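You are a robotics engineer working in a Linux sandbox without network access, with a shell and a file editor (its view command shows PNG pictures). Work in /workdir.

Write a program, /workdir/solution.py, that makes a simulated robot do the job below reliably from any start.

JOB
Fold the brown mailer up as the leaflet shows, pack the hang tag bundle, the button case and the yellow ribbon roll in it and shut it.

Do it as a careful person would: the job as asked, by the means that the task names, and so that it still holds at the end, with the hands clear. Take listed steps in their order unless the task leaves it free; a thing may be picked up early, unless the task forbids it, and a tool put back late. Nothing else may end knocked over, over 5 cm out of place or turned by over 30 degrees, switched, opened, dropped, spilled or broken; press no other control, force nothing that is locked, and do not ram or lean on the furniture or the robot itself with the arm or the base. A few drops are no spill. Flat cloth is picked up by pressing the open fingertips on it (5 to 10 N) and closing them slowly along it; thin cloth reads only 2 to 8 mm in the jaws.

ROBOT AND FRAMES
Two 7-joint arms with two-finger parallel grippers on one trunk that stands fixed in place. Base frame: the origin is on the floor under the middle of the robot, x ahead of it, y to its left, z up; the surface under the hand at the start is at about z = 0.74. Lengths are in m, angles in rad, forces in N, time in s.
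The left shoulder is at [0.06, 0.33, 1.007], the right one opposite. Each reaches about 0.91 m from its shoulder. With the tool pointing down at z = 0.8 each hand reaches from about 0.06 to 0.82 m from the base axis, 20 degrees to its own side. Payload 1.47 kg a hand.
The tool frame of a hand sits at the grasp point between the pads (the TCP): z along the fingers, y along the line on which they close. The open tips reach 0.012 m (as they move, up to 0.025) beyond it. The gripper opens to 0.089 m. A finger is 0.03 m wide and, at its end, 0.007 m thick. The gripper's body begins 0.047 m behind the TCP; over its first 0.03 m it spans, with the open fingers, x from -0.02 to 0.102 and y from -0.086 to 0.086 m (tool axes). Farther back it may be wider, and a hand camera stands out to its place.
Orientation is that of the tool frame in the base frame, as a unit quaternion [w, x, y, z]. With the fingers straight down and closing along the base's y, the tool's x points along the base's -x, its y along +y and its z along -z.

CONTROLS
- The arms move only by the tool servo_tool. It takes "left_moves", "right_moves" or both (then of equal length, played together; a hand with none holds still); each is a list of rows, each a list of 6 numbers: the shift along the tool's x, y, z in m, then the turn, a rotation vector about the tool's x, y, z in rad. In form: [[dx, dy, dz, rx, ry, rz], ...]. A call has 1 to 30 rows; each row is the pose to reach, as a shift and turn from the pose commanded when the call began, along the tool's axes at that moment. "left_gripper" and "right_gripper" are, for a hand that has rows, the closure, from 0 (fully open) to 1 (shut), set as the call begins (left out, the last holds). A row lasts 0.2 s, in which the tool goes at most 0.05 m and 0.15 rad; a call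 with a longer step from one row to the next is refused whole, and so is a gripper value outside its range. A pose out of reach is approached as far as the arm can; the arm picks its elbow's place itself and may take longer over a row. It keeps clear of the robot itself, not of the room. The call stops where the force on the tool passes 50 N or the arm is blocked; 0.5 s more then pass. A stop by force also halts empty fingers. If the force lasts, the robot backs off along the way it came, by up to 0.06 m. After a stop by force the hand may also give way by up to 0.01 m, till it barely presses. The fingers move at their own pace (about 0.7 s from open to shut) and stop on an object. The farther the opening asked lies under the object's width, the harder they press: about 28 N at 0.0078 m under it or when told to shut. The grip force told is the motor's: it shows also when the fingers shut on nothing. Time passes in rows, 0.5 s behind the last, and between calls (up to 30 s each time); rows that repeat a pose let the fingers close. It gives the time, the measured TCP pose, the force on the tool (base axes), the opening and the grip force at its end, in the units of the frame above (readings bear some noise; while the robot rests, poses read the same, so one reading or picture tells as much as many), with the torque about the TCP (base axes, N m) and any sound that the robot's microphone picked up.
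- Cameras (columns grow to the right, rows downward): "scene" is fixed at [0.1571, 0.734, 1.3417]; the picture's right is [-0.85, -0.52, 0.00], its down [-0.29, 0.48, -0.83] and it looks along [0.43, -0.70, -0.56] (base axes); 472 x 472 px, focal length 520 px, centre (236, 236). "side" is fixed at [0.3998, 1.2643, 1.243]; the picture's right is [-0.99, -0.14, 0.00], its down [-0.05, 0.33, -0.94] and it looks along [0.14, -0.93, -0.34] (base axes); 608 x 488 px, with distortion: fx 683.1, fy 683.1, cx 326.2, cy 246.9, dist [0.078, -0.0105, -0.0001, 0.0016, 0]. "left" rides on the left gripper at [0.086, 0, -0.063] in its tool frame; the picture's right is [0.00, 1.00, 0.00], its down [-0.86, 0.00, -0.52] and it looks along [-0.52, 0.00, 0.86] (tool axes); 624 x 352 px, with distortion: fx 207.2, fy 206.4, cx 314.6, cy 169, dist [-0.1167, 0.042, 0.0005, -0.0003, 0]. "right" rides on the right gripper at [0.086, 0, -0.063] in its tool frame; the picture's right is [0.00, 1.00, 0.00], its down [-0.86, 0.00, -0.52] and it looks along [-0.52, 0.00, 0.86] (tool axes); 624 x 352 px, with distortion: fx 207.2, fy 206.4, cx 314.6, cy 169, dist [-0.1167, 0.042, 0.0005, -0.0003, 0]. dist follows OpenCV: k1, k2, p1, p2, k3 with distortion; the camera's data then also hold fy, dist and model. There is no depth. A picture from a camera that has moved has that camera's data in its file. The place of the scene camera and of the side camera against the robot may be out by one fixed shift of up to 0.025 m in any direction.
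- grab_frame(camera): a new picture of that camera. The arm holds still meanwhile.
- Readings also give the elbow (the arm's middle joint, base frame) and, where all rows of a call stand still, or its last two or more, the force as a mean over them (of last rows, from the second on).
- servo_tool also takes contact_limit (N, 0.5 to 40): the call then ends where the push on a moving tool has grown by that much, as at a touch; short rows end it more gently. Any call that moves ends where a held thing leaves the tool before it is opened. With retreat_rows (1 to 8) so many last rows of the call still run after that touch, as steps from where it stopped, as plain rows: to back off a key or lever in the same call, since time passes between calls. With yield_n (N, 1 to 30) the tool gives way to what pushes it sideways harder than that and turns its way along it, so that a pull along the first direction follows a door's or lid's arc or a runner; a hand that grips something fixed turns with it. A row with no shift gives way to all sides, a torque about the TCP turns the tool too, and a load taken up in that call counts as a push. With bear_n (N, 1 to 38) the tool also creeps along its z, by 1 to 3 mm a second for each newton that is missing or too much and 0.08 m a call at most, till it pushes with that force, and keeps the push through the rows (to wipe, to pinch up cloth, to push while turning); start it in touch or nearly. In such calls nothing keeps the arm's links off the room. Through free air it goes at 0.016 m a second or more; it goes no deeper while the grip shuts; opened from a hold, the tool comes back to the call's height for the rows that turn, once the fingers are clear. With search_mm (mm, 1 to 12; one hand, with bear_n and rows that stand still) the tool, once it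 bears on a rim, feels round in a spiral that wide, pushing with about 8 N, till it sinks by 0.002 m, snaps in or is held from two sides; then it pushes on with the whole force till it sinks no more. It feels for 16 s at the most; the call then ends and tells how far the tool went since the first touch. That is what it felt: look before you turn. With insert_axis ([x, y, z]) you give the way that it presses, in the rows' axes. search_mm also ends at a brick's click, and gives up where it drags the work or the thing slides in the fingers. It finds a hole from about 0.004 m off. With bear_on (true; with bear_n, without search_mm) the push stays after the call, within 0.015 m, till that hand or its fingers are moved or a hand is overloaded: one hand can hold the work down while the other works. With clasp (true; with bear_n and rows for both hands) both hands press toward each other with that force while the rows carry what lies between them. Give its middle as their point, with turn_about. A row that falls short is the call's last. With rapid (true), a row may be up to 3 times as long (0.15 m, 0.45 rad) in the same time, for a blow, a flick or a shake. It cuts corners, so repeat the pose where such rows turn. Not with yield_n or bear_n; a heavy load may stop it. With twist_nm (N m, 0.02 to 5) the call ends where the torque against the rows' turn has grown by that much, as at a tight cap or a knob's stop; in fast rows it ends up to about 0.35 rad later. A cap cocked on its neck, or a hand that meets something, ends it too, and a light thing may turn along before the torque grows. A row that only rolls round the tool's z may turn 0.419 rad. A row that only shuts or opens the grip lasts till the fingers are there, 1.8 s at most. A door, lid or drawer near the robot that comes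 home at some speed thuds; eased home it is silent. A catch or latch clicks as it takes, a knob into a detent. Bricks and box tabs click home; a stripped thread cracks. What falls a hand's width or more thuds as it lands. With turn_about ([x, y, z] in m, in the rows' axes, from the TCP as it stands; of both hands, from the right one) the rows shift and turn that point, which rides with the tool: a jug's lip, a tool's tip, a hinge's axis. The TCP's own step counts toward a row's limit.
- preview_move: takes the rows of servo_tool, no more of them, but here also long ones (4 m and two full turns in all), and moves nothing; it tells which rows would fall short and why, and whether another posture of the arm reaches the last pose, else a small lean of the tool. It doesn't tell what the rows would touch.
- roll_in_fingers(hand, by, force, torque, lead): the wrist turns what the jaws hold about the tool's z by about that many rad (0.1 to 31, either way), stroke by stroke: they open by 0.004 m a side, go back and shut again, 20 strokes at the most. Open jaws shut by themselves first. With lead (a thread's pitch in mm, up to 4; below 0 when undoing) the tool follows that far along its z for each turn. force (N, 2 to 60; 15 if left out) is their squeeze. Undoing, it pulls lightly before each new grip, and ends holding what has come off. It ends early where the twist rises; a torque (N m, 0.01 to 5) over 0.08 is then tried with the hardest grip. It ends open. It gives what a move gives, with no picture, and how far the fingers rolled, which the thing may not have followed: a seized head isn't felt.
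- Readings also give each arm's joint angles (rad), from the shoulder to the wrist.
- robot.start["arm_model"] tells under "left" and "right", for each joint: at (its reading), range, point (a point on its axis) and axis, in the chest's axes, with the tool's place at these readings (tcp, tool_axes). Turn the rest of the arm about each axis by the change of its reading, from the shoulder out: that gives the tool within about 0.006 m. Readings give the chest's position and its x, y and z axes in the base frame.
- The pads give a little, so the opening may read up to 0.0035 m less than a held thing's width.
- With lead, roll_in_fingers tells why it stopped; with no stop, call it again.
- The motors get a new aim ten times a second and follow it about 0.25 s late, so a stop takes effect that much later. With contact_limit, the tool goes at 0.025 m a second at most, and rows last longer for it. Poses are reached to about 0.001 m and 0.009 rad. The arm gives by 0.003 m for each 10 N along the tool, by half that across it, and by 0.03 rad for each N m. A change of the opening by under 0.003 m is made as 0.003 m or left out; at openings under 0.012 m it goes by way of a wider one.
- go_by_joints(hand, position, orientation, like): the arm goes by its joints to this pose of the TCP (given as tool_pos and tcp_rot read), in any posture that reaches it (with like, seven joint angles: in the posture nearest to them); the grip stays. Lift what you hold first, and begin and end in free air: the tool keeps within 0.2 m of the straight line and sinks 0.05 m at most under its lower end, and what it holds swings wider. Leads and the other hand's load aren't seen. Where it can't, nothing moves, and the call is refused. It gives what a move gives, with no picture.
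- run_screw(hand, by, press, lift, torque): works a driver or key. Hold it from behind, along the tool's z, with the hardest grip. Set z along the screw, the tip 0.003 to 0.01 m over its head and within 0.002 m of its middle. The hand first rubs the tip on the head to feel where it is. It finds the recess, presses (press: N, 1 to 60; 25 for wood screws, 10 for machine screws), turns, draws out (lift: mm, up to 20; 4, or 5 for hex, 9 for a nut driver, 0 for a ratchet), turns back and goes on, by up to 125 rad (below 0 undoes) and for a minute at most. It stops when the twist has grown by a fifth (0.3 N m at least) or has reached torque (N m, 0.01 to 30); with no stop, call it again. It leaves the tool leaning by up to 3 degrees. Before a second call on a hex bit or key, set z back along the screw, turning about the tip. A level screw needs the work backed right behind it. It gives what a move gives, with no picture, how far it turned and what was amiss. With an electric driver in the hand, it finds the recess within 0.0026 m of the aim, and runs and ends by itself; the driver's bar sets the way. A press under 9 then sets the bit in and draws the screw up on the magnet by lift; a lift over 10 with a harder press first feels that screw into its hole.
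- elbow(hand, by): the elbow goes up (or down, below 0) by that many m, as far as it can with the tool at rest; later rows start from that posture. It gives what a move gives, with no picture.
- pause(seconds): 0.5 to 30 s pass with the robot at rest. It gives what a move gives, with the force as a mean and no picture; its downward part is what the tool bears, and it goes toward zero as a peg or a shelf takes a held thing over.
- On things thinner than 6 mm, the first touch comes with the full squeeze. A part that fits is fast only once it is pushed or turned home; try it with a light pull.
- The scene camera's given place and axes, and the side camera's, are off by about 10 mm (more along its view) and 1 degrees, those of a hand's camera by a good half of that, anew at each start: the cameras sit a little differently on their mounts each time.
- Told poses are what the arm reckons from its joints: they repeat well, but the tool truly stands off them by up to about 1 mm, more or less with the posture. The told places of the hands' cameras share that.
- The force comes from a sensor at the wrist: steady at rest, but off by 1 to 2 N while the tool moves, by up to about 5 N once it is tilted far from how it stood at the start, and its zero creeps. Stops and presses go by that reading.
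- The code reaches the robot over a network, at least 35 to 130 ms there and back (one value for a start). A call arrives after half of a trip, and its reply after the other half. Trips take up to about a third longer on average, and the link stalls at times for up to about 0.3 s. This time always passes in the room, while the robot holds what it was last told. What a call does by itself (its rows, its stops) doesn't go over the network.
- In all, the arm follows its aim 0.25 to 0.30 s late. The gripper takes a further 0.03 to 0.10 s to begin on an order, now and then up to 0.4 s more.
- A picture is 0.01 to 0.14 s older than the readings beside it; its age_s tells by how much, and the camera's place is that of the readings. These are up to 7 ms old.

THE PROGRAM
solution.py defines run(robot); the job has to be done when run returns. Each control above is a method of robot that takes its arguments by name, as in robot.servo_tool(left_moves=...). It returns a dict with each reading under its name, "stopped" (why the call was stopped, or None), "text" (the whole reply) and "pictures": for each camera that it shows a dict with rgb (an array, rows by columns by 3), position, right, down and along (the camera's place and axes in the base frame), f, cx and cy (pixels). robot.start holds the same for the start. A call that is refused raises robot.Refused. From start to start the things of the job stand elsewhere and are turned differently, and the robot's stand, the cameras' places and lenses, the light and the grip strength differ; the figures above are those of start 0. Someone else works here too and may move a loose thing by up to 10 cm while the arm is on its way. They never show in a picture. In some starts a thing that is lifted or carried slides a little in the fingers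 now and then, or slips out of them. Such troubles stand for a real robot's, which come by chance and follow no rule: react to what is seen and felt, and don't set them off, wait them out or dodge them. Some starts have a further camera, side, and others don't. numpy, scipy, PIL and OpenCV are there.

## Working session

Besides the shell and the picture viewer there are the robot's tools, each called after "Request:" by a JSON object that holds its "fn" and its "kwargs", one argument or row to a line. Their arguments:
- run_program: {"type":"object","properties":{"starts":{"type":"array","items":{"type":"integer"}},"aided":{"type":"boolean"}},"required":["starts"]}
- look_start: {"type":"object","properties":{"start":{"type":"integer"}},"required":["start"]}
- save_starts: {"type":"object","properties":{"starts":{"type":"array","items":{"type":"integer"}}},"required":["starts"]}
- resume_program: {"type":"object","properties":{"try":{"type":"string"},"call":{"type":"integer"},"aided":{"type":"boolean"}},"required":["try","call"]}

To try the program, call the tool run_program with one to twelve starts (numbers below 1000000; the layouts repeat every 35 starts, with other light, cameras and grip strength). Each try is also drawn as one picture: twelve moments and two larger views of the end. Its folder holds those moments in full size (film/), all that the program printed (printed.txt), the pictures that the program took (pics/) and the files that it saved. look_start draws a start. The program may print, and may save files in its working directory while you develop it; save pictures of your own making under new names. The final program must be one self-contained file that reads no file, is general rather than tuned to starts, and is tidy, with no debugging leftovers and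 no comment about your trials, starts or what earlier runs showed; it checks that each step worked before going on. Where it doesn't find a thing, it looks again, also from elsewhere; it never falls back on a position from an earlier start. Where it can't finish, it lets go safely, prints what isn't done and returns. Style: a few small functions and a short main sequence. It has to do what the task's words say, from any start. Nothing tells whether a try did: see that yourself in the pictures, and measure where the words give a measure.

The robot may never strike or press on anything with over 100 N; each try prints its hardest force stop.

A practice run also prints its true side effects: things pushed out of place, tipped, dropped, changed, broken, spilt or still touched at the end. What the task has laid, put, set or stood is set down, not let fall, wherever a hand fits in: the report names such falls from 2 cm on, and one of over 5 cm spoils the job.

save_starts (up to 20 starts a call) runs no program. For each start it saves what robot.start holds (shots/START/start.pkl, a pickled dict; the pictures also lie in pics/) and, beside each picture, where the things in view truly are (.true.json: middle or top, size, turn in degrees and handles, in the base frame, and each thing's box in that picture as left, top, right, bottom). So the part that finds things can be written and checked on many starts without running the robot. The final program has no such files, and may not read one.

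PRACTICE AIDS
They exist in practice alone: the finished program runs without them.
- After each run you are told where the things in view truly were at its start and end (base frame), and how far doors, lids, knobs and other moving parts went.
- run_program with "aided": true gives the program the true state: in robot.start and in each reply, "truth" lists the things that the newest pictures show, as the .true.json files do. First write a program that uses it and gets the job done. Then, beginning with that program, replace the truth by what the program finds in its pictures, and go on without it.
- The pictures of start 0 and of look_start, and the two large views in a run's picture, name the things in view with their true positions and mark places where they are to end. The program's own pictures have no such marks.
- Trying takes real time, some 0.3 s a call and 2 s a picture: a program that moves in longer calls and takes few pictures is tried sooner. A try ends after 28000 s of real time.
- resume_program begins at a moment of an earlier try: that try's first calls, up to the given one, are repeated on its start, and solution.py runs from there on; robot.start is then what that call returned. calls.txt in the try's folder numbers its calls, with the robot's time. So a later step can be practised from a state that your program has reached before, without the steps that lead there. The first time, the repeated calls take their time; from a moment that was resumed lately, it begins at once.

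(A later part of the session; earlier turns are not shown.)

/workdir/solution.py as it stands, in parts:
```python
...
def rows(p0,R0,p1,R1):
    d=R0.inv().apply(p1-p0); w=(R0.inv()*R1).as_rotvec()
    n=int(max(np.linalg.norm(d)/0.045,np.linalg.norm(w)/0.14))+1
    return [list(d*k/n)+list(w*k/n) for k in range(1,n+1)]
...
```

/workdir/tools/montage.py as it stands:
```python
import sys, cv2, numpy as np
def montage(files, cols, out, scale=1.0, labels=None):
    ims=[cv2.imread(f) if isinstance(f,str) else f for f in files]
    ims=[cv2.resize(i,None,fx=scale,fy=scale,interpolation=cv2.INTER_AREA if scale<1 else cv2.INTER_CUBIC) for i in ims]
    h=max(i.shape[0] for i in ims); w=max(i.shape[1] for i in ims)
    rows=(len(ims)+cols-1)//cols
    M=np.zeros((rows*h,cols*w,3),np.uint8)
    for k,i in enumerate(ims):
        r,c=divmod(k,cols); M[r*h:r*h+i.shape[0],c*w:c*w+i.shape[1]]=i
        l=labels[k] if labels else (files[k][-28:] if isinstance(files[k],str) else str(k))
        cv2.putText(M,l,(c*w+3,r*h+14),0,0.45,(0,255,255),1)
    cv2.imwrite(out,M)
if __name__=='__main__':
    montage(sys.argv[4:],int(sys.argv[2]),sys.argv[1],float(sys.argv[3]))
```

View /workdir/view/a.png

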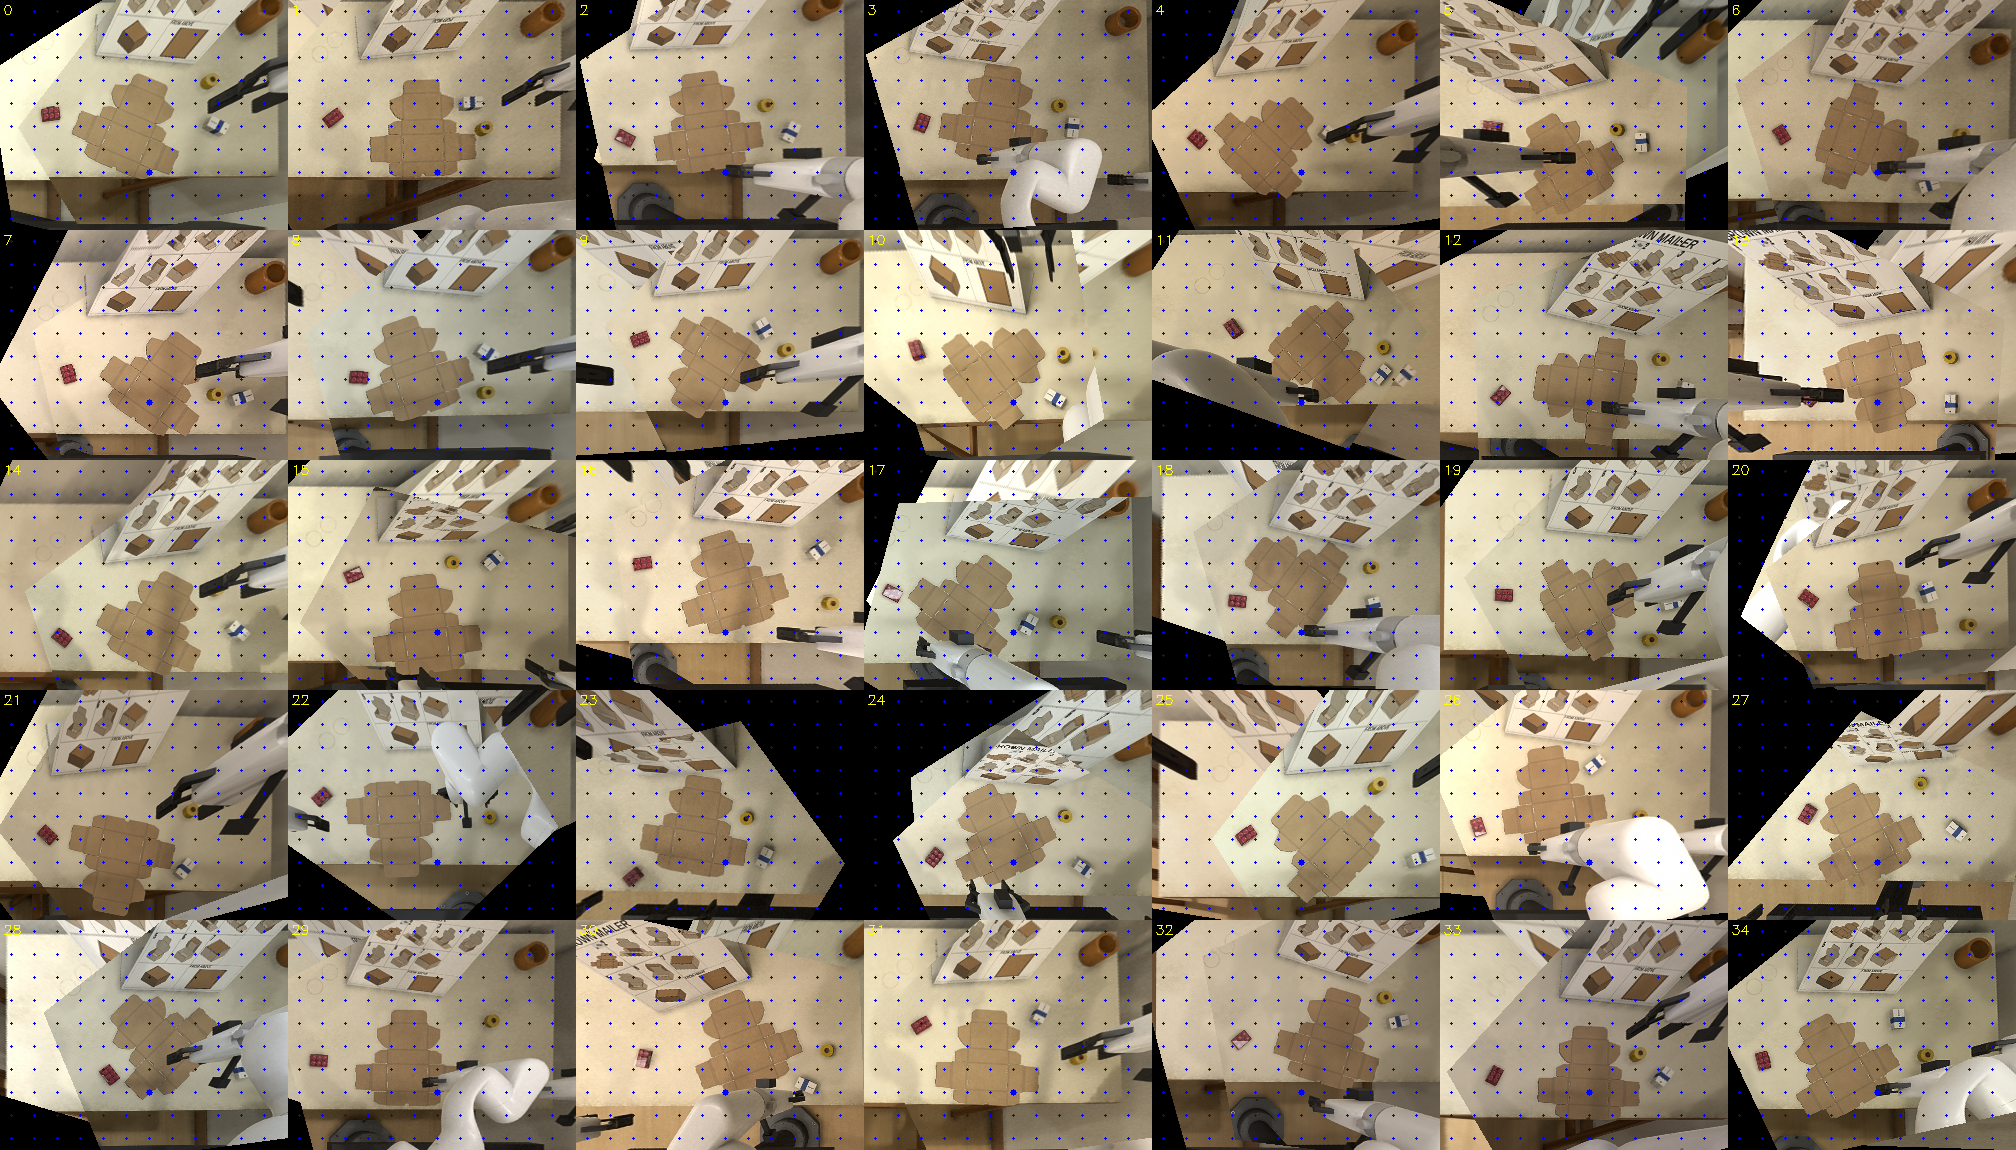

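```bash
cd /workdir; mkdir -p src exp; cat > src/devlib.py <<'E'
import numpy as np
from scipy.spatial.transform import Rotation as Rot
np.set_printoptions(suppress=True,precision=1,linewidth=200)
def unit(v):
    v=np.asarray(v,float); return v/np.linalg.norm(v)
def q2R(q): return Rot.from_quat([q[1],q[2],q[3],q[0]]).as_matrix()
def Rz(a): return Rot.from_euler('z',a,degrees=True).as_matrix()
def axes(z,x):
    z=unit(z); x=unit(np.asarray(x,float)-z*np.dot(x,z)); return np.stack([x,np.cross(z,x),z],1)
def cs(a): return np.cos(np.radians(a)),np.sin(np.radians(a))
TIP=0.0245
SH={'front wall':'F','back wall':'B','left front ear':'eLF','right front ear':'eRF','left back ear':'eLB','right back ear':'eRB','left outer wall':'Lo','left wall top':'Lt','left inner wall':'Li','right outer wall':'Ro','right wall top':'Rt','right inner wall':'Ri','lid':'lid','tuck flap':'tuck','left lid wing':'wL','right lid wing':'wR'}
class Bot:
    def __init__(s,robot):
        s.r=robot; s.last=robot.start
        s.cmd={h:s.meas(h) for h in('left','right')}
        s.sync_truth()
    def meas(s,h): return np.array(s.last[h+'_tool_pos']),q2R(s.last[h+'_tcp_rot'])
    def truth(s):
        t=s.last.get('truth',[]); t=t['things'] if isinstance(t,dict) else t
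        return {x['name']:x for x in t}
    def sync_truth(s):
        m=s.truth().get('brown mailer')
        if m: s.o=np.array(m['centre'][:2]+[0.74]); s.M=Rz(m['yaw'])
    def pose(s,tip,z,x,tool=(0,0,TIP)):
        R=s.M@axes(z,x); return s.o+s.M@np.array(tip)/1e3-R@np.array(tool),R
    def tip(s,h):
        p,R=s.meas(h); return s.M.T@(p+R[:,2]*TIP-s.o)*1e3
    def log(s,tag=''):
        T=s.truth(); a=' '.join(f"{SH[n[13:]]}{t['now']:.0f}" for n,t in sorted(T.items()) if 'now' in t and abs(t['now'])>0.5)
        m=T.get('brown mailer'); 
        ms=f"m{s.M.T@(np.array(m['centre'])-s.o)*1e3}y{m['yaw']:.0f}t{m['tilt']}" if m else ''
        ex=[l for l in s.last['text'].split('\n') if any(w in l for w in('reach','sound','stop','click','clear','short','thud'))]
        print(f"#{s.n} {tag}|",' '.join(f"{h[0]}{s.tip(h)}F{s.M.T@s.last[h+'_wrist_force']}w{s.last[h+'_gripper_width']*1e3:.0f}" for h in('left','right')),ms,a,s.last['stopped'] or '',*ex)
    n=0
    def call(s,name,**k):
        r=getattr(s.r,name)(**k); s.n+=1; s.last=r; return r
    def snap(s,*cams):
        for c in cams: s.call('grab_frame',camera=c)
    def go(s,left=None,right=None,v=0.045,w=0.14,gl=None,gr=None,tag=None,wait=0,**kw):
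        P={h:(p if isinstance(p,list) else [p]) for h,p in(('left',left),('right',right)) if p is not None}
        for h,g in(('left',gl),('right',gr)):
            if g is not None and h not in P: P[h]=[s.cmd[h]]
        n=max(map(len,P.values())); rows={h:[] for h in P}; cur=dict(s.cmd)
        for h in P: P[h]=P[h]+[P[h][-1]]*(n-len(P[h]))
        for i in range(n):
            d={h:(P[h][i][0]-cur[h][0],Rot.from_matrix(cur[h][1].T@P[h][i][1]).as_rotvec()) for h in P}
            k=int(max(max(np.linalg.norm(a)/v,np.linalg.norm(b)/w) for a,b in d.values()))+1
            for h in P:
                rows[h]+=[(cur[h][0]+d[h][0]*j/k,cur[h][1]@Rot.from_rotvec(d[h][1]*j/k).as_matrix()) for j in range(1,k+1)]; cur[h]=P[h][i]
        for h in P: rows[h]+=[rows[h][-1]]*wait
        N=len(rows[h]); i=0
        while i<N:
            j=min(N,i+30)
            while any(np.linalg.norm(Rot.from_matrix(s.cmd[h][1].T@r[1]).as_rotvec())>2.5 for h in P for r in rows[h][i:j]): j-=1
            a=dict(kw)
            for h in P:
                p,R=s.cmd[h]
                a[h+'_moves']=[[*map(float,R.T@(q-p)),*map(float,Rot.from_matrix(R.T@Q).as_rotvec())] for q,Q in rows[h][i:j]]
            if gl is not None: a['left_gripper']=gl
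            if gr is not None: a['right_gripper']=gr
            r=s.call('servo_tool',**a); i=j
            bad=r['stopped'] or 'out of reach' in r['text']
            for h in P: s.cmd[h]=s.meas(h) if bad or 'bear_n' in kw else rows[h][j-1]
            if bad: break
        if tag is not None or bad: s.log(tag or '')
        return not bad
E
cat > tools/mk.sh <<'E'
#!/bin/bash
cat /workdir/src/devlib.py "$@" > /workdir/solution.py
E
chmod +x tools/mk.sh
cat > exp/e1.py <<'E'
def run(robot):
    b=Bot(robot); b.log('start'); D=(0,0,-1); C=(0,-1,0)
    b.go(b.pose((-60,0,100),(0.4,0,-1),C),b.pose((240,0,100),D,C),gl=1,gr=1,tag='over')
    b.go(b.pose((-60,0,12),(0.4,0,-1),C),b.pose((240,0,12),D,C),tag='near')
    b.go(right=b.pose((240,0,-10),D,C),contact_limit=3,v=0.002,tag='touch'); print(b.last['text'])
    b.call('pause',seconds=0.5); b.log('pause')
    z=b.tip('right')[2]
    b.go(right=b.pose((240,0,z+5),D,C),tag='up5')
    b.go(right=b.pose((240,0,z+1),D,C),tag='up1')
    b.go(b.pose((-60,0,-10),(0.4,0,-1),C),contact_limit=10,v=0.002,tag='hold')
    b.snap('side','left')
    b.go(right=b.pose((220,0,z+1),D,C),contact_limit=3,v=0.002,tag='edge')
    x=b.tip('right')[0]; L=x-93.3-1
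    for a in (4,8,12,20,30,45):
        c,s=cs(a); b.go(right=b.pose((x-1-(L-7)*(1-c),0,z+1+(L-7)*s),D,C),v=0.003,tag=f'a{a}',wait=2)
    b.snap('side','left')
    b.go(right=b.pose((240,0,120),D,C),tag='away')
    b.call('pause',seconds=3); b.log('pause')
    b.snap('side')
E
tools/mk.sh exp/e1.py
```

```text
(no output)
```

Request:
{"fn": "run_program", "kwargs": {
  "starts": [33],
  "aided": true
}}

```text
start 33: the program ran to its end; ended at 31 s after 21 calls; force stops 0; side effects: trims box is still touched; picture: runs/005_start33/film.png
truly, at the start (base frame, m): brown mailer middle [0.428, -0.004, 0.741], turned -92.0 degrees; hang tag bundle middle [0.49, -0.325, 0.748], turned -37.0 degrees; brown mailer inside top [0.432, -0.005, 0.743], turned -92.0 degrees; button case middle [0.498, 0.416, 0.748], turned 152.0 degrees; yellow ribbon roll middle [0.59, -0.217, 0.748], turned -40.0 degrees; brown mailer left wall top middle [0.434, 0.155, 0.741], turned to 0.0 degrees (shut 90.0, open 0.0); brown mailer left outer wall middle [0.433, 0.12, 0.741], turned to -0.0 degrees (shut 90.0, open 0.0); brown mailer left inner wall middle [0.435, 0.19, 0.741], turned to 0.0 degrees (shut 90.0, open 0.0); brown mailer left back ear middle [0.521, 0.108, 0.741], turned to 0.0 degrees (shut 90.0, open 0.0); brown mailer left front ear middle [0.343, 0.115, 0.741], turned to -0.0 degrees (shut 90.0, open 0.0); brown mailer right inner wall middle [0.42, -0.198, 0.741], turned to 0.0 degrees (shut 90.0, open 0.0); brown mailer right wall top middle [0.421, -0.164, 0.741], turned to 0.0 degrees (shut 90.0, open 0.0); brown mailer back wall middle [0.518, -0.008, 0.741], turned to -0.0 degrees (shut 90.0, open 0.0); brown mailer right outer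 wall middle [0.423, -0.129, 0.741], turned to -0.0 degrees (shut 90.0, open 0.0); brown mailer front wall middle [0.337, -0.001, 0.741], turned to 0.0 degrees (shut 90.0, open 0.0); brown mailer left lid wing middle [0.612, 0.094, 0.741], turned to 0.0 degrees (shut 90.0, open 0.0)
truly, at the end (base frame, m): brown mailer middle [0.428, -0.005, 0.741], turned -92.0 degrees; hang tag bundle middle [0.49, -0.325, 0.748], turned -37.0 degrees; brown mailer inside top [0.432, -0.005, 0.743], turned -92.0 degrees; button case middle [0.498, 0.416, 0.748], turned 152.0 degrees; yellow ribbon roll middle [0.59, -0.217, 0.748], turned -40.0 degrees; brown mailer left outer wall middle [0.433, 0.12, 0.742], turned to 0.0 degrees (shut 90.0, open 0.0); brown mailer left wall top middle [0.434, 0.155, 0.742], turned to -0.0 degrees (shut 90.0, open 0.0); brown mailer left back ear middle [0.522, 0.108, 0.742], turned to 0.0 degrees (shut 90.0, open 0.0); brown mailer left front ear middle [0.343, 0.115, 0.742], turned to 0.0 degrees (shut 90.0, open 0.0); brown mailer back wall middle [0.518, -0.008, 0.741], turned to 0.0 degrees (shut 90.0, open 0.0); brown mailer front wall middle [0.338, -0.001, 0.742], turned to 0.0 degrees (shut 90.0, open 0.0); brown mailer left inner wall middle [0.436, 0.189, 0.742], turned to -0.0 degrees (shut 90.0, open 0.0); brown mailer right inner wall middle [0.42, -0.199, 0.742], turned to 0.0 degrees (shut 90.0, open 0.0); brown mailer right wall top middle [0.421, -0.164, 0.742], turned to -0.0 degrees (shut 90.0, open 0.0); brown mailer right outer wall middle [0.423, -0.13, 0.742], turned to 0.0 degrees (shut 90.0, open 0.0); brown mailer left lid wing middle [0.612, 0.093, 0.741], turned to 0.0 degrees (shut 90.0, open 0.0)
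truly, parts that move: brown mailer left wall top turns from 90 (shut) to 0 (open) degrees: 0 at the start, 0 to 0 on the way, -0 at the end; brown mailer left outer wall turns from 90 (shut) to 0 (open) degrees: -0 at the start, -0 to -0 on the way, 0 at the end; brown mailer left inner wall turns from 90 (shut) to 0 (open) degrees: 0 at the start, 0 to 0 on the way, -0 at the end; brown mailer left back ear turns from 90 (shut) to 0 (open) degrees: 0 at the start, 0 to 0 on the way, 0 at the end; brown mailer left front ear turns from 90 (shut) to 0 (open) degrees: -0 at the start, -0 to -0 on the way, 0 at the end; brown mailer right inner wall turns from 90 (shut) to 0 (open) degrees: 0 at the start, 0 to 0 on the way, 0 at the end; brown mailer right wall top turns from 90 (shut) to 0 (open) degrees: 0 at the start, 0 to 0 on the way, -0 at the end; brown mailer back wall turns from 90 (shut) to 0 (open) degrees: -0 at the start, -0 to -0 on the way, 0 at the end
22.6
right_joint angles: [2.114, -0.33, -1.969, 2.581, -0.646, 0.518, -2.405]
right_elbow: [0.161, -0.4031, 1.2782]
right joints allow a turn about the tool's z of: [5.76, -1.047]
chest position: [0.0002, -0.0001, 1.007]
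chest axes: [[1.0, 0.0, 0.0], [0.0, 1.0, 0.0], [0.0, 0.0, 1.0]]
stopped in row 9 (right hand): the force on the tool changed by as much as was asked; the commanded pose now lies on the row's line, as far along as the tool got
#4 pause| l[-60.2   0.3  11.9]F[0.1 0.1 0.2]w0 r[239.8  -0.3  -0.2]F[ 0.1 -0.1  0.3]w0 m[0. 0. 1.]y-92t0  
#5 up5| l[-60.2   0.3  12. ]F[ 0.2 -0.1  0.1]w0 r[239.9  -0.4   4.3]F[ 0.1  0.1 -0.2]w0 m[0. 0. 1.]y-92t0  
#6 up1| l[-60.2   0.3  11.9]F[0.1 0.  0.1]w0 r[239.5  -0.3   0.5]F[ 0.1 -0.2  0.1]w0 m[0. 0. 1.]y-92t0  
#7 hold| l[-60.3   0.5   4.3]F[-0.4 -0.7  2.8]w0 r[239.5  -0.3   0.6]F[ 0.2  0.  -0.1]w0 m[1. 0. 1.]y-92t0  stopped in row 8 (left hand): the force on the tool changed by as much as was asked; the commanded pose now lies on the row's line, as far along as the tool got stopped in row 8 (left hand): the force on the tool changed by as much as was asked; the commanded pose now lies on the row's line, as far along as the tool got
#10 edge| l[-60.3   0.5   4.5]F[0.4 0.1 0.9]w0 r[228.8   0.3   2.3]F[-1.3 -0.1  3.4]w0 m[1. 0. 1.]y-92t0  stopped in row 7 (right hand): the force on the tool changed by as much as was asked; the commanded pose now lies on the row's line, as far along as the tool got stopped in row 7 (right hand): the force on the tool changed by as much as was asked; the commanded pose now lies on the row's line, as far along as the tool got
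#11 a4| l[-60.3   0.5   4.4]F[ 0.1 -0.3  0.8]w0 r[229.4  -0.7   8.1]F[ 0.  -0.4 -0.1]w0 m[1. 0. 1.]y-92t0  
#12 a8| l[-60.4   0.5   4.4]F[-0.1 -0.2  1. ]w0 r[228.5  -1.3  16.8]F[ 0.  -0.2 -0.1]w0 m[1. 0. 1.]y-92t0  
#13 a12| l[-60.3   0.5   4.5]F[ 0.  -0.1  0.9]w0 r[226.8  -1.   25.2]F[ 0.  -0.2 -0.1]w0 m[1. 0. 1.]y-92t0  
#14 a20| l[-60.3   0.5   4.5]F[ 0.  -0.1  0.9]w0 r[221.9   0.2  42.8]F[ 0.1 -0.2 -0.2]w0 m[1. 0. 1.]y-92t0  
#15 a30| l[-60.3   0.5   4.5]F[ 0.2 -0.2  0.8]w0 r[212.8  -0.3  63.2]F[ 0.3 -0.1 -0.1]w0 m[1. 0. 1.]y-92t0  
#16 a45| l[-60.3   0.5   4.4]F[ 0.  -0.2  1. ]w0 r[192.3  -0.4  88.7]F[ 0.1 -0.1  0.1]w0 m[1. 0. 1.]y-92t0  
#19 away| l[-60.3   0.5   4.5]F[-0.4 -0.2  1.3]w0 r[241.8  -0.1 118.2]F[ 0.   0.  -0.2]w0 m[1. 0. 1.]y-92t0  
#20 pause| l[-60.3   0.5   4.4]F[-0.1 -0.   0.9]w0 r[241.8  -0.2 118.2]F[-0.2 -0.1 -0.1]w0 m[1. 0. 1.]y-92t0
```

```bash
cd /workdir; cat runs/$(ls runs | tail -1)/printed.txt
```

```text
#0 start| l[-153.3    4.6  234.7]F[0. 0. 0.]w89 r[227.9 -18.7 272.8]F[0. 0. 0.]w89 m[0. 0. 1.]y-92t0  
#1 over| l[-59.1  -1.1  99.6]F[0.8 0.  0.2]w0 r[240.   -0.4 100.1]F[-0.2  0.2 -0.1]w0 m[0. 0. 1.]y-92t0  
#2 near| l[-60.1   0.1  12. ]F[-0.   0.1  0.3]w0 r[239.8  -0.1  12.4]F[-0.1 -0.2  0.2]w0 m[0. 0. 1.]y-92t0  
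#3 touch| l[-60.2   0.3  12.1]F[0.3 0.  0.2]w0 r[239.9  -0.3  -0.2]F[ 0.2 -0.3  0.9]w0 m[0. 0. 1.]y-92t0  stopped in row 9 (right hand): the force on the tool changed by as much as was asked; the commanded pose now lies on the row's line, as far along as the tool got stopped in row 9 (right hand): the force on the tool changed by as much as was asked; the commanded pose now lies on the row's line, as far along as the tool got
clock: 6.2
left_tool_pos: [0.4307, 0.0652, 0.7748]
left_tcp_rot: [-0.003, 0.017, 0.982, -0.189]
left_wrist_force: [0.0, -0.3, 0.2]
left_moment: [0.04, 0.01, 0.01]
left_gripper_width: 0.0
left_grasp_force: 22.2
left_joint angles: [2.494, -0.592, -2.075, 2.438, -0.487, 0.314, -2.41]
left_elbow: [0.235, 0.4051, 1.2357]
right_tool_pos: [0.4193, -0.2438, 0.7643]
right_tcp_rot: [0.0, 0.016, 1.0, 0.001]
right_wrist_force: [-0.3, -0.2, 0.9]
right_moment: [-0.01, -0.03, 0.0]
right_gripper_width: 0.0
right_grasp_force: 22.6
right_joint angles: [2.114, -0.33, -1.969, 2.581, -0.646, 0.518, -2.405]
right_elbow: [0.161, -0.4031, 1.2782]
right joints allow a turn about the tool's z of: [5.76, -1.047]
chest position: [0.0002, -0.0001, 1.007]
chest axes: [[1.0, 0.0, 0.0], [0.0, 1.0, 0.0], [0.0, 0.0, 1.0]]
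stopped in row 9 (right hand): the force on the tool changed by as much as was asked; the commanded pose now lies on the row's line, as far along as the tool got
#4 pause| l[-60.2   0.3  11.9]F[0.1 0.1 0.2]w0 r[239.8  -0.3  -0.2]F[ 0.1 -0.1  0.3]w0 m[0. 0. 1.]y-92t0  
#5 up5| l[-60.2   0.3  12. ]F[ 0.2 -0.1  0.1]w0 r[239.9  -0.4   4.3]F[ 0.1  0.1 -0.2]w0 m[0. 0. 1.]y-92t0  
#6 up1| l[-60.2   0.3  11.9]F[0.1 0.  0.1]w0 r[239.5  -0.3   0.5]F[ 0.1 -0.2  0.1]w0 m[0. 0. 1.]y-92t0  
#7 hold| l[-60.3   0.5   4.3]F[-0.4 -0.7  2.8]w0 r[239.5  -0.3   0.6]F[ 0.2  0.  -0.1]w0 m[1. 0. 1.]y-92t0  stopped in row 8 (left hand): the force on the tool changed by as much as was asked; the commanded pose now lies on the row's line, as far along as the tool got stopped in row 8 (left hand): the force on the tool changed by as much as was asked; the commanded pose now lies on the row's line, as far along as the tool got
#10 edge| l[-60.3   0.5   4.5]F[0.4 0.1 0.9]w0 r[228.8   0.3   2.3]F[-1.3 -0.1  3.4]w0 m[1. 0. 1.]y-92t0  stopped in row 7 (right hand): the force on the tool changed by as much as was asked; the commanded pose now lies on the row's line, as far along as the tool got stopped in row 7 (right hand): the force on the tool changed by as much as was asked; the commanded pose now lies on the row's line, as far along as the tool got
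#11 a4| l[-60.3   0.5   4.4]F[ 0.1 -0.3  0.8]w0 r[229.4  -0.7   8.1]F[ 0.  -0.4 -0.1]w0 m[1. 0. 1.]y-92t0  
#12 a8| l[-60.4   0.5   4.4]F[-0.1 -0.2  1. ]w0 r[228.5  -1.3  16.8]F[ 0.  -0.2 -0.1]w0 m[1. 0. 1.]y-92t0  
#13 a12| l[-60.3   0.5   4.5]F[ 0.  -0.1  0.9]w0 r[226.8  -1.   25.2]F[ 0.  -0.2 -0.1]w0 m[1. 0. 1.]y-92t0  
#14 a20| l[-60.3   0.5   4.5]F[ 0.  -0.1  0.9]w0 r[221.9   0.2  42.8]F[ 0.1 -0.2 -0.2]w0 m[1. 0. 1.]y-92t0  
#15 a30| l[-60.3   0.5   4.5]F[ 0.2 -0.2  0.8]w0 r[212.8  -0.3  63.2]F[ 0.3 -0.1 -0.1]w0 m[1. 0. 1.]y-92t0  
#16 a45| l[-60.3   0.5   4.4]F[ 0.  -0.2  1. ]w0 r[192.3  -0.4  88.7]F[ 0.1 -0.1  0.1]w0 m[1. 0. 1.]y-92t0  
#19 away| l[-60.3   0.5   4.5]F[-0.4 -0.2  1.3]w0 r[241.8  -0.1 118.2]F[ 0.   0.  -0.2]w0 m[1. 0. 1.]y-92t0  
#20 pause| l[-60.3   0.5   4.4]F[-0.1 -0.   0.9]w0 r[241.8  -0.2 118.2]F[-0.2 -0.1 -0.1]w0 m[1. 0. 1.]y-92t0  
```

```bash
cd /workdir; cat > exp/e2.py <<'E'
def run(robot):
    b=Bot(robot); D=(0,0,-1); C=(0,-1,0)
    # finger pictures
    b.go(b.pose((-20,0,150),D,(-1,0,0)) if 0 else b.pose((-10,-20,150),(0.7,0,-0.7),(-0.3,-1,-0.3)),b.pose((130,-10,130),D,C),gl=0,gr=1,tag='over')
    b.snap('left')
    b.go(gr=0.7,wait=3); b.snap('left')
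    b.go(b.pose((-150,0,200),D,C),b.pose((250,-90,30),D,C),gr=1)
    for ax,a in [('y',0),('y',10),('y',25),('y',45),('y',60),('x',10),('x',25),('x',45)]:
        c,s=cs(a)
        z=(-s,0,-c) if ax=='y' else (0,-s,-c)
        x=C if ax=='y' else (0,-1,0)
        if ax=='x': z=(0,s,-c); x=(0,-1,0) 
        if ax=='x': z=(0,-s,-c)
        b.go(right=b.pose((250,-90,20),z,x))
        b.go(right=b.pose((250,-90,(7 if ax=='y' else 15)*s+2),z,x))
        b.go(right=b.pose((250,-90,-10),z,x),contact_limit=3,v=0.001)
        p,R=b.meas('right'); print(ax,a,b.tip('right'),b.last['right_wrist_force'],np.degrees(np.arccos(-R[2,2])))
        b.go(right=b.pose((250,-90,20),z,x))
E
sed -i "s/        if tag is not None or bad: s.log(tag or '')/        if tag is not None or (bad and 'contact_limit' not in kw): s.log(tag or '')/; s/s.last\['stopped'\] or '',\*ex)/*[e[:70] for e in ex])/" src/devlib.py
tools/mk.sh exp/e2.py
```

```text
(no output)
```

Request:
{"fn": "run_program", "kwargs": {
  "starts": [33],
  "aided": true
}}

```text
start 33: the program ran to its end; ended at 41 s after 37 calls; force stops 1, the hardest at 50 N; side effects: none; picture: runs/006_start33/film.png
truly, at the start (base frame, m): brown mailer middle [0.428, -0.004, 0.741], turned -92.0 degrees; hang tag bundle middle [0.49, -0.325, 0.748], turned -37.0 degrees; brown mailer inside top [0.432, -0.005, 0.743], turned -92.0 degrees; button case middle [0.498, 0.416, 0.748], turned 152.0 degrees; yellow ribbon roll middle [0.59, -0.217, 0.748], turned -40.0 degrees; brown mailer left wall top middle [0.434, 0.155, 0.741], turned to 0.0 degrees (shut 90.0, open 0.0); brown mailer left outer wall middle [0.433, 0.12, 0.741], turned to -0.0 degrees (shut 90.0, open 0.0); brown mailer left inner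 wall middle [0.435, 0.19, 0.741], turned to 0.0 degrees (shut 90.0, open 0.0); brown mailer left back ear middle [0.521, 0.108, 0.741], turned to 0.0 degrees (shut 90.0, open 0.0); brown mailer left front ear middle [0.343, 0.115, 0.741], turned to -0.0 degrees (shut 90.0, open 0.0); brown mailer right inner wall middle [0.42, -0.198, 0.741], turned to 0.0 degrees (shut 90.0, open 0.0); brown mailer right wall top middle [0.421, -0.164, 0.741], turned to 0.0 degrees (shut 90.0, open 0.0); brown mailer back wall middle [0.518, -0.008, 0.741], turned to -0.0 degrees (shut 90.0, open 0.0); brown mailer right outer wall middle [0.423, -0.129, 0.741], turned to -0.0 degrees (shut 90.0, open 0.0); brown mailer front wall middle [0.337, -0.001, 0.741], turned to 0.0 degrees (shut 90.0, open 0.0); brown mailer left lid wing middle [0.612, 0.094, 0.741], turned to 0.0 degrees (shut 90.0, open 0.0)
truly, at the end (base frame, m): brown mailer middle [0.428, -0.004, 0.741], turned -92.0 degrees; hang tag bundle middle [0.49, -0.325, 0.748], turned -37.0 degrees; brown mailer inside top [0.432, -0.005, 0.743], turned -92.0 degrees; button case middle [0.498, 0.416, 0.748], turned 152.0 degrees; yellow ribbon roll middle [0.59, -0.217, 0.748], turned -40.0 degrees; brown mailer right inner wall middle [0.42, -0.198, 0.741], turned to 0.0 degrees (shut 90.0, open 0.0); brown mailer right wall top middle [0.421, -0.164, 0.741], turned to 0.0 degrees (shut 90.0, open 0.0); brown mailer right front ear middle [0.334, -0.117, 0.741], turned to -0.0 degrees (shut 90.0, open 0.0); brown mailer right outer wall middle [0.423, -0.129, 0.741], turned to -0.0 degrees (shut 90.0, open 0.0); brown mailer right back ear middle [0.512, -0.124, 0.741], turned to 0.0 degrees (shut 90.0, open 0.0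); brown mailer left wall top middle [0.434, 0.155, 0.741], turned to 0.0 degrees (shut 90.0, open 0.0); brown mailer left outer wall middle [0.433, 0.12, 0.741], turned to -0.0 degrees (shut 90.0, open 0.0); brown mailer left inner wall middle [0.435, 0.19, 0.741], turned to 0.0 degrees (shut 90.0, open 0.0); brown mailer left front ear middle [0.343, 0.115, 0.741], turned to -0.0 degrees (shut 90.0, open 0.0); brown mailer left back ear middle [0.521, 0.108, 0.741], turned to 0.0 degrees (shut 90.0, open 0.0); brown mailer front wall middle [0.337, -0.001, 0.741], turned to 0.0 degrees (shut 90.0, open 0.0)
truly, parts that move: brown mailer left wall top turns from 90 (shut) to 0 (open) degrees: 0 at the start, 0 to 0 on the way, 0 at the end; brown mailer left outer wall turns from 90 (shut) to 0 (open) degrees: -0 at the start, -0 to -0 on the way, -0 at the end; brown mailer left inner wall turns from 90 (shut) to 0 (open) degrees: 0 at the start, 0 to 0 on the way, 0 at the end; brown mailer left back ear turns from 90 (shut) to 0 (open) degrees: 0 at the start, 0 to 0 on the way, 0 at the end; brown mailer left front ear turns from 90 (shut) to 0 (open) degrees: -0 at the start, -0 to -0 on the way, -0 at the end; brown mailer right inner wall turns from 90 (shut) to 0 (open) degrees: 0 at the start, 0 to 0 on the way, 0 at the end; brown mailer right wall top turns from 90 (shut) to 0 (open) degrees: 0 at the start, 0 to 0 on the way, 0 at the end; brown mailer back wall turns from 90 (shut) to 0 (open) degrees: -0 at the start, -0 to -0 on the way, -0 at the end
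#1 over| l[-10.  -19.9 149.3]F[ 0.   0.  -0.1]w89 r[130.1 -10.5 130.3]F[-0.3 -0.3  0.1]w0 m[0. 0. 1.]y-92t0 
y 0 [250.1 -90.   -0.2] [-0.1, 0.2, 0.2] 0.16203058207722823
y 10 [249.7 -89.8   0.4] [0.3, -0.2, 0.2] 9.869205412474402
y 25 [250.3 -90.4   1.8] [1.0, 0.1, 0.4] 24.8228769533961
y 45 [250.4 -89.7   3.3] [1.9, -0.1, 1.5] 45.18489188266952
#23 | l[-149.9   -0.2  200.3]F[ 0.2 -0.2  0. ]w89 r[248.8 -90.5  13.3]F[-0.7  2.   1.3]w0 m[0. 0. 1.]y-92t0  stops so far: 1, the hardest at 50 N stopped in row 1 (right hand): the force on the tool passed its limit 
y 60 [249.  -90.5  13.1] [1.8, 1.0, 2.2] 59.996560501067215
x 10 [250.7 -89.2   2.3] [0.0, 0.5, 0.7] 9.874514473586498
x 25 [249.2 -91.    6. ] [0.5, 1.4, 1.1] 24.960952450526698
x 45 [250.7 -90.2  10.5] [1.1, 2.4, 1.9] 45.17332071831735
```

```bash
cd /workdir; cat > tools/last.sh <<'E'
#!/bin/bash
# montage of the pictures of the last run: cols scale [filter]
cd /workdir; d=runs/$(ls runs | tail -1); python3 tools/montage.py view/a.png $1 $2 $(ls $d/pics/*.png | grep -v /000_ | grep -E "${3:-.}")
E
chmod +x tools/last.sh; tools/last.sh 2 1.5
```

```text
(no output)
```

View /workdir/view/a.png

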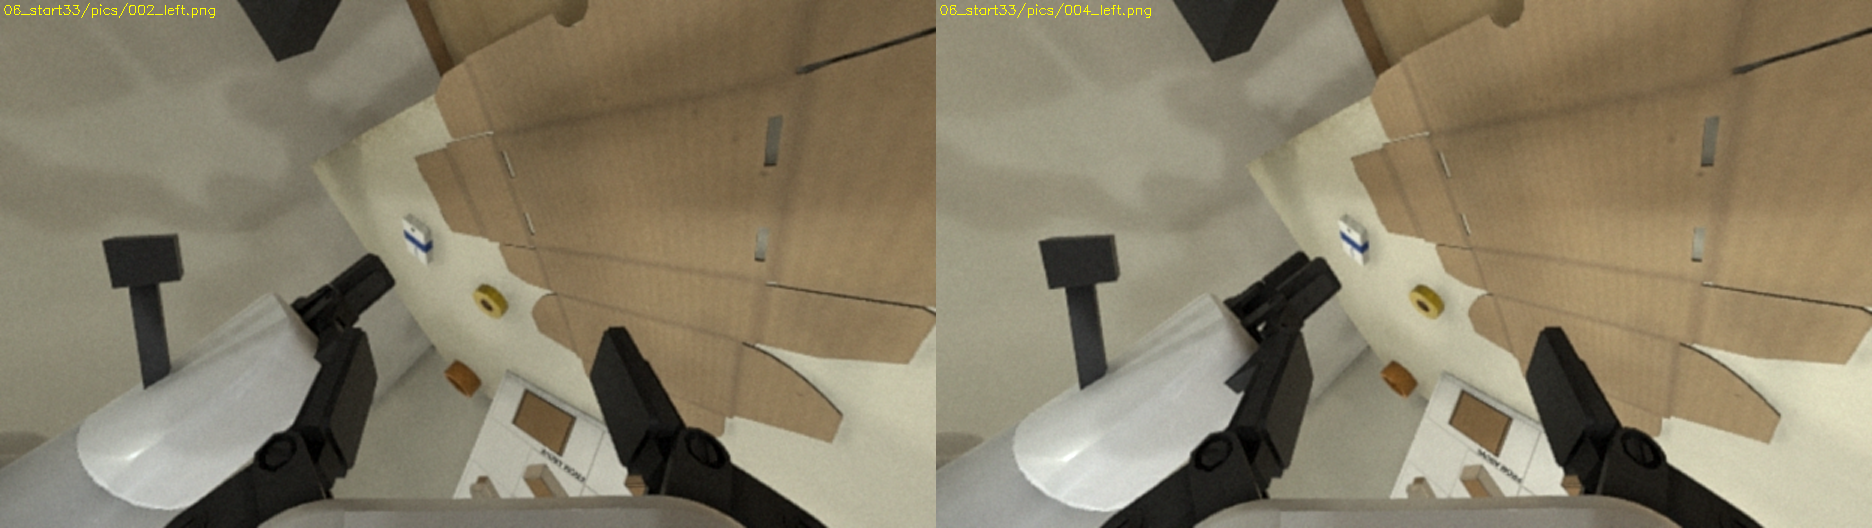

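```bash
cd /workdir; cat >> src/devlib.py <<'E'
def ext(w): return 0.055*np.sqrt(1-((w/2-0.009)/0.055)**2)-0.0299
def pad(w,side): return (0,side*w/2,ext(w))
E
cat > exp/e3.py <<'E'
def run(robot):
    b=Bot(robot); D=(0,0,-1); C=(0,-1,0)
    al=8; c,s=cs(al); Z=(-s,0,-c)
    H=(0.35,0,-1)
    b.go(b.pose((-40,0,60),H,C),b.pose((240,0,60),Z,C),gl=1,gr=0.5,tag='over')
    w=b.last['right_gripper_width']; T=pad(w,-1)
    b.go(b.pose((-40,0,10),H,C),b.pose((228,0,6),Z,C,T),tag='near')
    b.go(b.pose((-40,0,0),H,C),b.pose((228,0,1.0),Z,C,T),v=0.003,tag='hold',wait=1)
    b.snap('side')
    b.go(right=b.pose((220,0,1.0),Z,C,T),v=0.002,tag='edge',wait=1)
    L=220-93.3
    for a in (3,6,12,20,30,45,60,75):
        c,s=cs(a); c2,s2=cs(al-a*0.7); b.go(right=b.pose((93.3+L*c,0,1+L*s),(-s2,0,-c2),C,T),v=0.004,tag=f'a{a}',wait=1)
        if a in(12,45): b.snap('side')
    b.snap('side')
    b.go(right=b.pose((93.3+(L+30)*c,0,1+(L+30)*s),(-s2,0,-c2),C,T),tag='away')
    b.call('pause',seconds=3); b.log('pause')
    b.snap('side'); b.log()
E
tools/mk.sh exp/e3.py
```

```text
(no output)
```

Request:
{"fn": "run_program", "kwargs": {
  "starts": [33],
  "aided": true
}}

```text
start 33: the program crashed; ended at 26 s after 19 calls; force stops 0; side effects: trims box is still touched; picture: runs/007_start33/film.png
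truly, at the start (base frame, m): brown mailer middle [0.428, -0.004, 0.741], turned -92.0 degrees; hang tag bundle middle [0.49, -0.325, 0.748], turned -37.0 degrees; brown mailer inside top [0.432, -0.005, 0.743], turned -92.0 degrees; button case middle [0.498, 0.416, 0.748], turned 152.0 degrees; yellow ribbon roll middle [0.59, -0.217, 0.748], turned -40.0 degrees; brown mailer left wall top middle [0.434, 0.155, 0.741], turned to 0.0 degrees (shut 90.0, open 0.0); brown mailer left outer wall middle [0.433, 0.12, 0.741], turned to -0.0 degrees (shut 90.0, open 0.0); brown mailer left inner wall middle [0.435, 0.19, 0.741], turned to 0.0 degrees (shut 90.0, open 0.0); brown mailer left back ear middle [0.521, 0.108, 0.741], turned to 0.0 degrees (shut 90.0, open 0.0); brown mailer left front ear middle [0.343, 0.115, 0.741], turned to -0.0 degrees (shut 90.0, open 0.0); brown mailer right inner wall middle [0.42, -0.198, 0.741], turned to 0.0 degrees (shut 90.0, open 0.0); brown mailer right wall top middle [0.421, -0.164, 0.741], turned to 0.0 degrees (shut 90.0, open 0.0); brown mailer back wall middle [0.518, -0.008, 0.741], turned to -0.0 degrees (shut 90.0, open 0.0); brown mailer right outer wall middle [0.423, -0.129, 0.741], turned to -0.0 degrees (shut 90.0, open 0.0); brown mailer front wall middle [0.337, -0.001, 0.741], turned to 0.0 degrees (shut 90.0, open 0.0); brown mailer left lid wing middle [0.612, 0.094, 0.741], turned to 0.0 degrees (shut 90.0, open 0.0)
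truly, at the end (base frame, m): brown mailer middle [0.428, -0.002, 0.741], turned -93.0 degrees; hang tag bundle middle [0.49, -0.325, 0.748], turned -37.0 degrees; brown mailer inside top [0.432, -0.002, 0.743], turned -93.0 degrees; button case middle [0.498, 0.416, 0.748], turned 152.0 degrees; yellow ribbon roll middle [0.59, -0.217, 0.748], turned -40.0 degrees; brown mailer left outer wall middle [0.434, 0.123, 0.742], turned to 0.0 degrees (shut 90.0, open 0.0); brown mailer back wall middle [0.519, -0.006, 0.741], turned to 0.0 degrees (shut 90.0, open 0.0); brown mailer front wall middle [0.338, 0.002, 0.742], turned to 0.1 degrees (shut 90.0, open 0.0); brown mailer left back ear middle [0.522, 0.111, 0.742], turned to 0.0 degrees (shut 90.0, open 0.0); brown mailer left front ear middle [0.344, 0.118, 0.742], turned to 0.0 degrees (shut 90.0, open 0.0); brown mailer left wall top middle [0.435, 0.158, 0.742], turned to -0.0 degrees (shut 90.0, open 0.0); brown mailer left inner wall middle [0.437, 0.192, 0.742], turned to -0.0 degrees (shut 90.0, open 0.0); brown mailer right outer wall middle [0.422, -0.126, 0.742], turned to 0.3 degrees (shut 90.0, open 0.0); brown mailer right wall top middle [0.421, -0.161, 0.742], turned to -0.3 degrees (shut 90.0, open 0.0); brown mailer right back ear middle [0.512, -0.122, 0.742], turned to 0.0 degrees (shut 90.0, open 0.0); brown mailer right front ear middle [0.334, -0.114, 0.742], turned to -0.0 degrees (shut 90.0, open 0.0)
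truly, parts that move: brown mailer left wall top turns from 90 (shut) to 0 (open) degrees: 0 at the start, 0 to 0 on the way, -0 at the end; brown mailer left outer wall turns from 90 (shut) to 0 (open) degrees: -0 at the start, -0 to -0 on the way, 0 at the end; brown mailer left inner wall turns from 90 (shut) to 0 (open) degrees: 0 at the start, 0 to 0 on the way, -0 at the end; brown mailer left back ear turns from 90 (shut) to 0 (open) degrees: 0 at the start, 0 to 0 on the way, 0 at the end; brown mailer left front ear turns from 90 (shut) to 0 (open) degrees: -0 at the start, -0 to -0 on the way, 0 at the end; brown mailer right inner wall turns from 90 (shut) to 0 (open) degrees: 0 at the start, -0.2 to 5.1 on the way, -0.2 at the end; brown mailer right wall top turns from 90 (shut) to 0 (open) degrees: 0 at the start, -0.3 to 5.5 on the way, -0.3 at the end; brown mailer back wall turns from 90 (shut) to 0 (open) degrees: -0 at the start, -0 to -0 on the way, 0 at the end
0.9   8.2]F[3.2 0.1 0.1]w45 m[-2.  -0.1  1. ]y-93t0 Ri1 Ro1 Rt2
#7 a6| l[-40.    0.8   3.3]F[-1.4 -0.8  7.7]w0 r[197.9  -0.9  14.1]F[3.5 0.  0.2]w45 m[-2.  -0.1  1. ]y-93t0 Ri3 Ro3 Rt3
#8 a12| l[-40.    0.8   3.3]F[-1.5 -0.9  7.7]w0 r[195.6  -0.8  25.6]F[ 2.8 -0.5  0.2]w45 m[-2.  -0.1  1. ]y-93t0 Ri5 Ro6 Rt6
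#10 a20| l[-40.    0.8   3.3]F[-1.3 -0.9  7.7]w0 r[189.2  -0.2  40.9]F[ 0.3 -0.4 -0.3]w45 m[-3.  -0.1  1. ]y-93t0 
#11 a30| l[-40.    0.8   3.3]F[-1.3 -0.6  7.5]w0 r[181.    0.2  58.3]F[ 0.  -0.8 -0.1]w45 m[-2.  -0.1  1. ]y-93t0 
#12 a45| l[-40.    0.8   3.3]F[-1.3 -0.8  7.7]w0 r[162.5  -0.6  80.2]F[ 0.  -1.1 -0.3]w45 m[-2.  -0.1  1. ]y-93t0 
#14 a60| l[-39.9   0.9   3.3]F[-1.2 -0.7  7.6]w0 r[138.   -0.4  97.2]F[-0.4 -1.5 -0.3]w45 m[-2.  -0.1  1. ]y-93t0 
#15 a75| l[-39.9   0.9   3.3]F[-1.3 -0.6  7.5]w0 r[117.3  -0.4 104.4]F[-0.1 -1.7 -0.3]w45 m[-2.  -0.1  1. ]y-93t0  right hand out of reach, approached as far as the arm can: row 8 (row 
#17 away| l[-39.9   0.9   3.3]F[-1.2 -0.6  7.3]w0 r[118.5  -0.5 136.5]F[-0.2 -2.  -0.3]w45 m[-2.  -0.1  1. ]y-93t0 
#18 pause| l[-39.9   0.9   3.3]F[-1.2 -0.6  7.6]w0 r[118.3  -0.3 136.5]F[-0.3 -1.7 -0.1]w45 m[-2.  -0.1  1. ]y-93t0 
Traceback (most recent call last):
  File "solution.py", line 87, in run
    b.snap('side'); b.log()
                    ~~~~~^^
  File "solution.py", line 34, in log
    print(f"#{s.n} {tag}|",' '.join(f"{h[0]}{s.tip(h)}F{s.M.T@s.last[h+'_wrist_force']}w{s.last[h+'_gripper_width']*1e3:.0f}" for h in('left','right')),ms,a,*[e[:70] for e in ex])
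                           ~~~~~~~~^^^^^^^^^^^^^^^^^^^^^^^^^^^^^^^^^^^^^^^^^^^^^^^^^^^^^^^^^^^^^^^^^^^^^^^^^^^^^^^^^^^^^^^^^^^^^^^^^^^^^^^^^^^^^^^^^^^^
  File "solution.py", line 34, in <genexpr>
    print(f"#{s.n} {tag}|",' '.join(f"{h[0]}{s.tip(h)}F{s.M.T@s.last[h+'_wrist_force']}w{s.last[h+'_gripper_width']*1e3:.0f}" for h in('left','right')),ms,a,*[e[:70] for e in ex])
                                             ~~~~~^^^
  File "solution.py", line 28, in tip
    p,R=s.meas(h); return s.M.T@(p+R[:,2]*TIP-s.o)*1e3
        ~~~~~~^^^
  File "solution.py", line 18, in meas
    def meas(s,h): return np.array(s.last[h+'_tool_pos']),q2R(s.last[h+'_tcp_rot'])
                                   ~~~~~~^^^^^^^^^^^^^^^
KeyError: 'left_tool_pos'
```

```bash
cd /workdir; tools/last.sh 3 0.9
```

```text
(no output)
```

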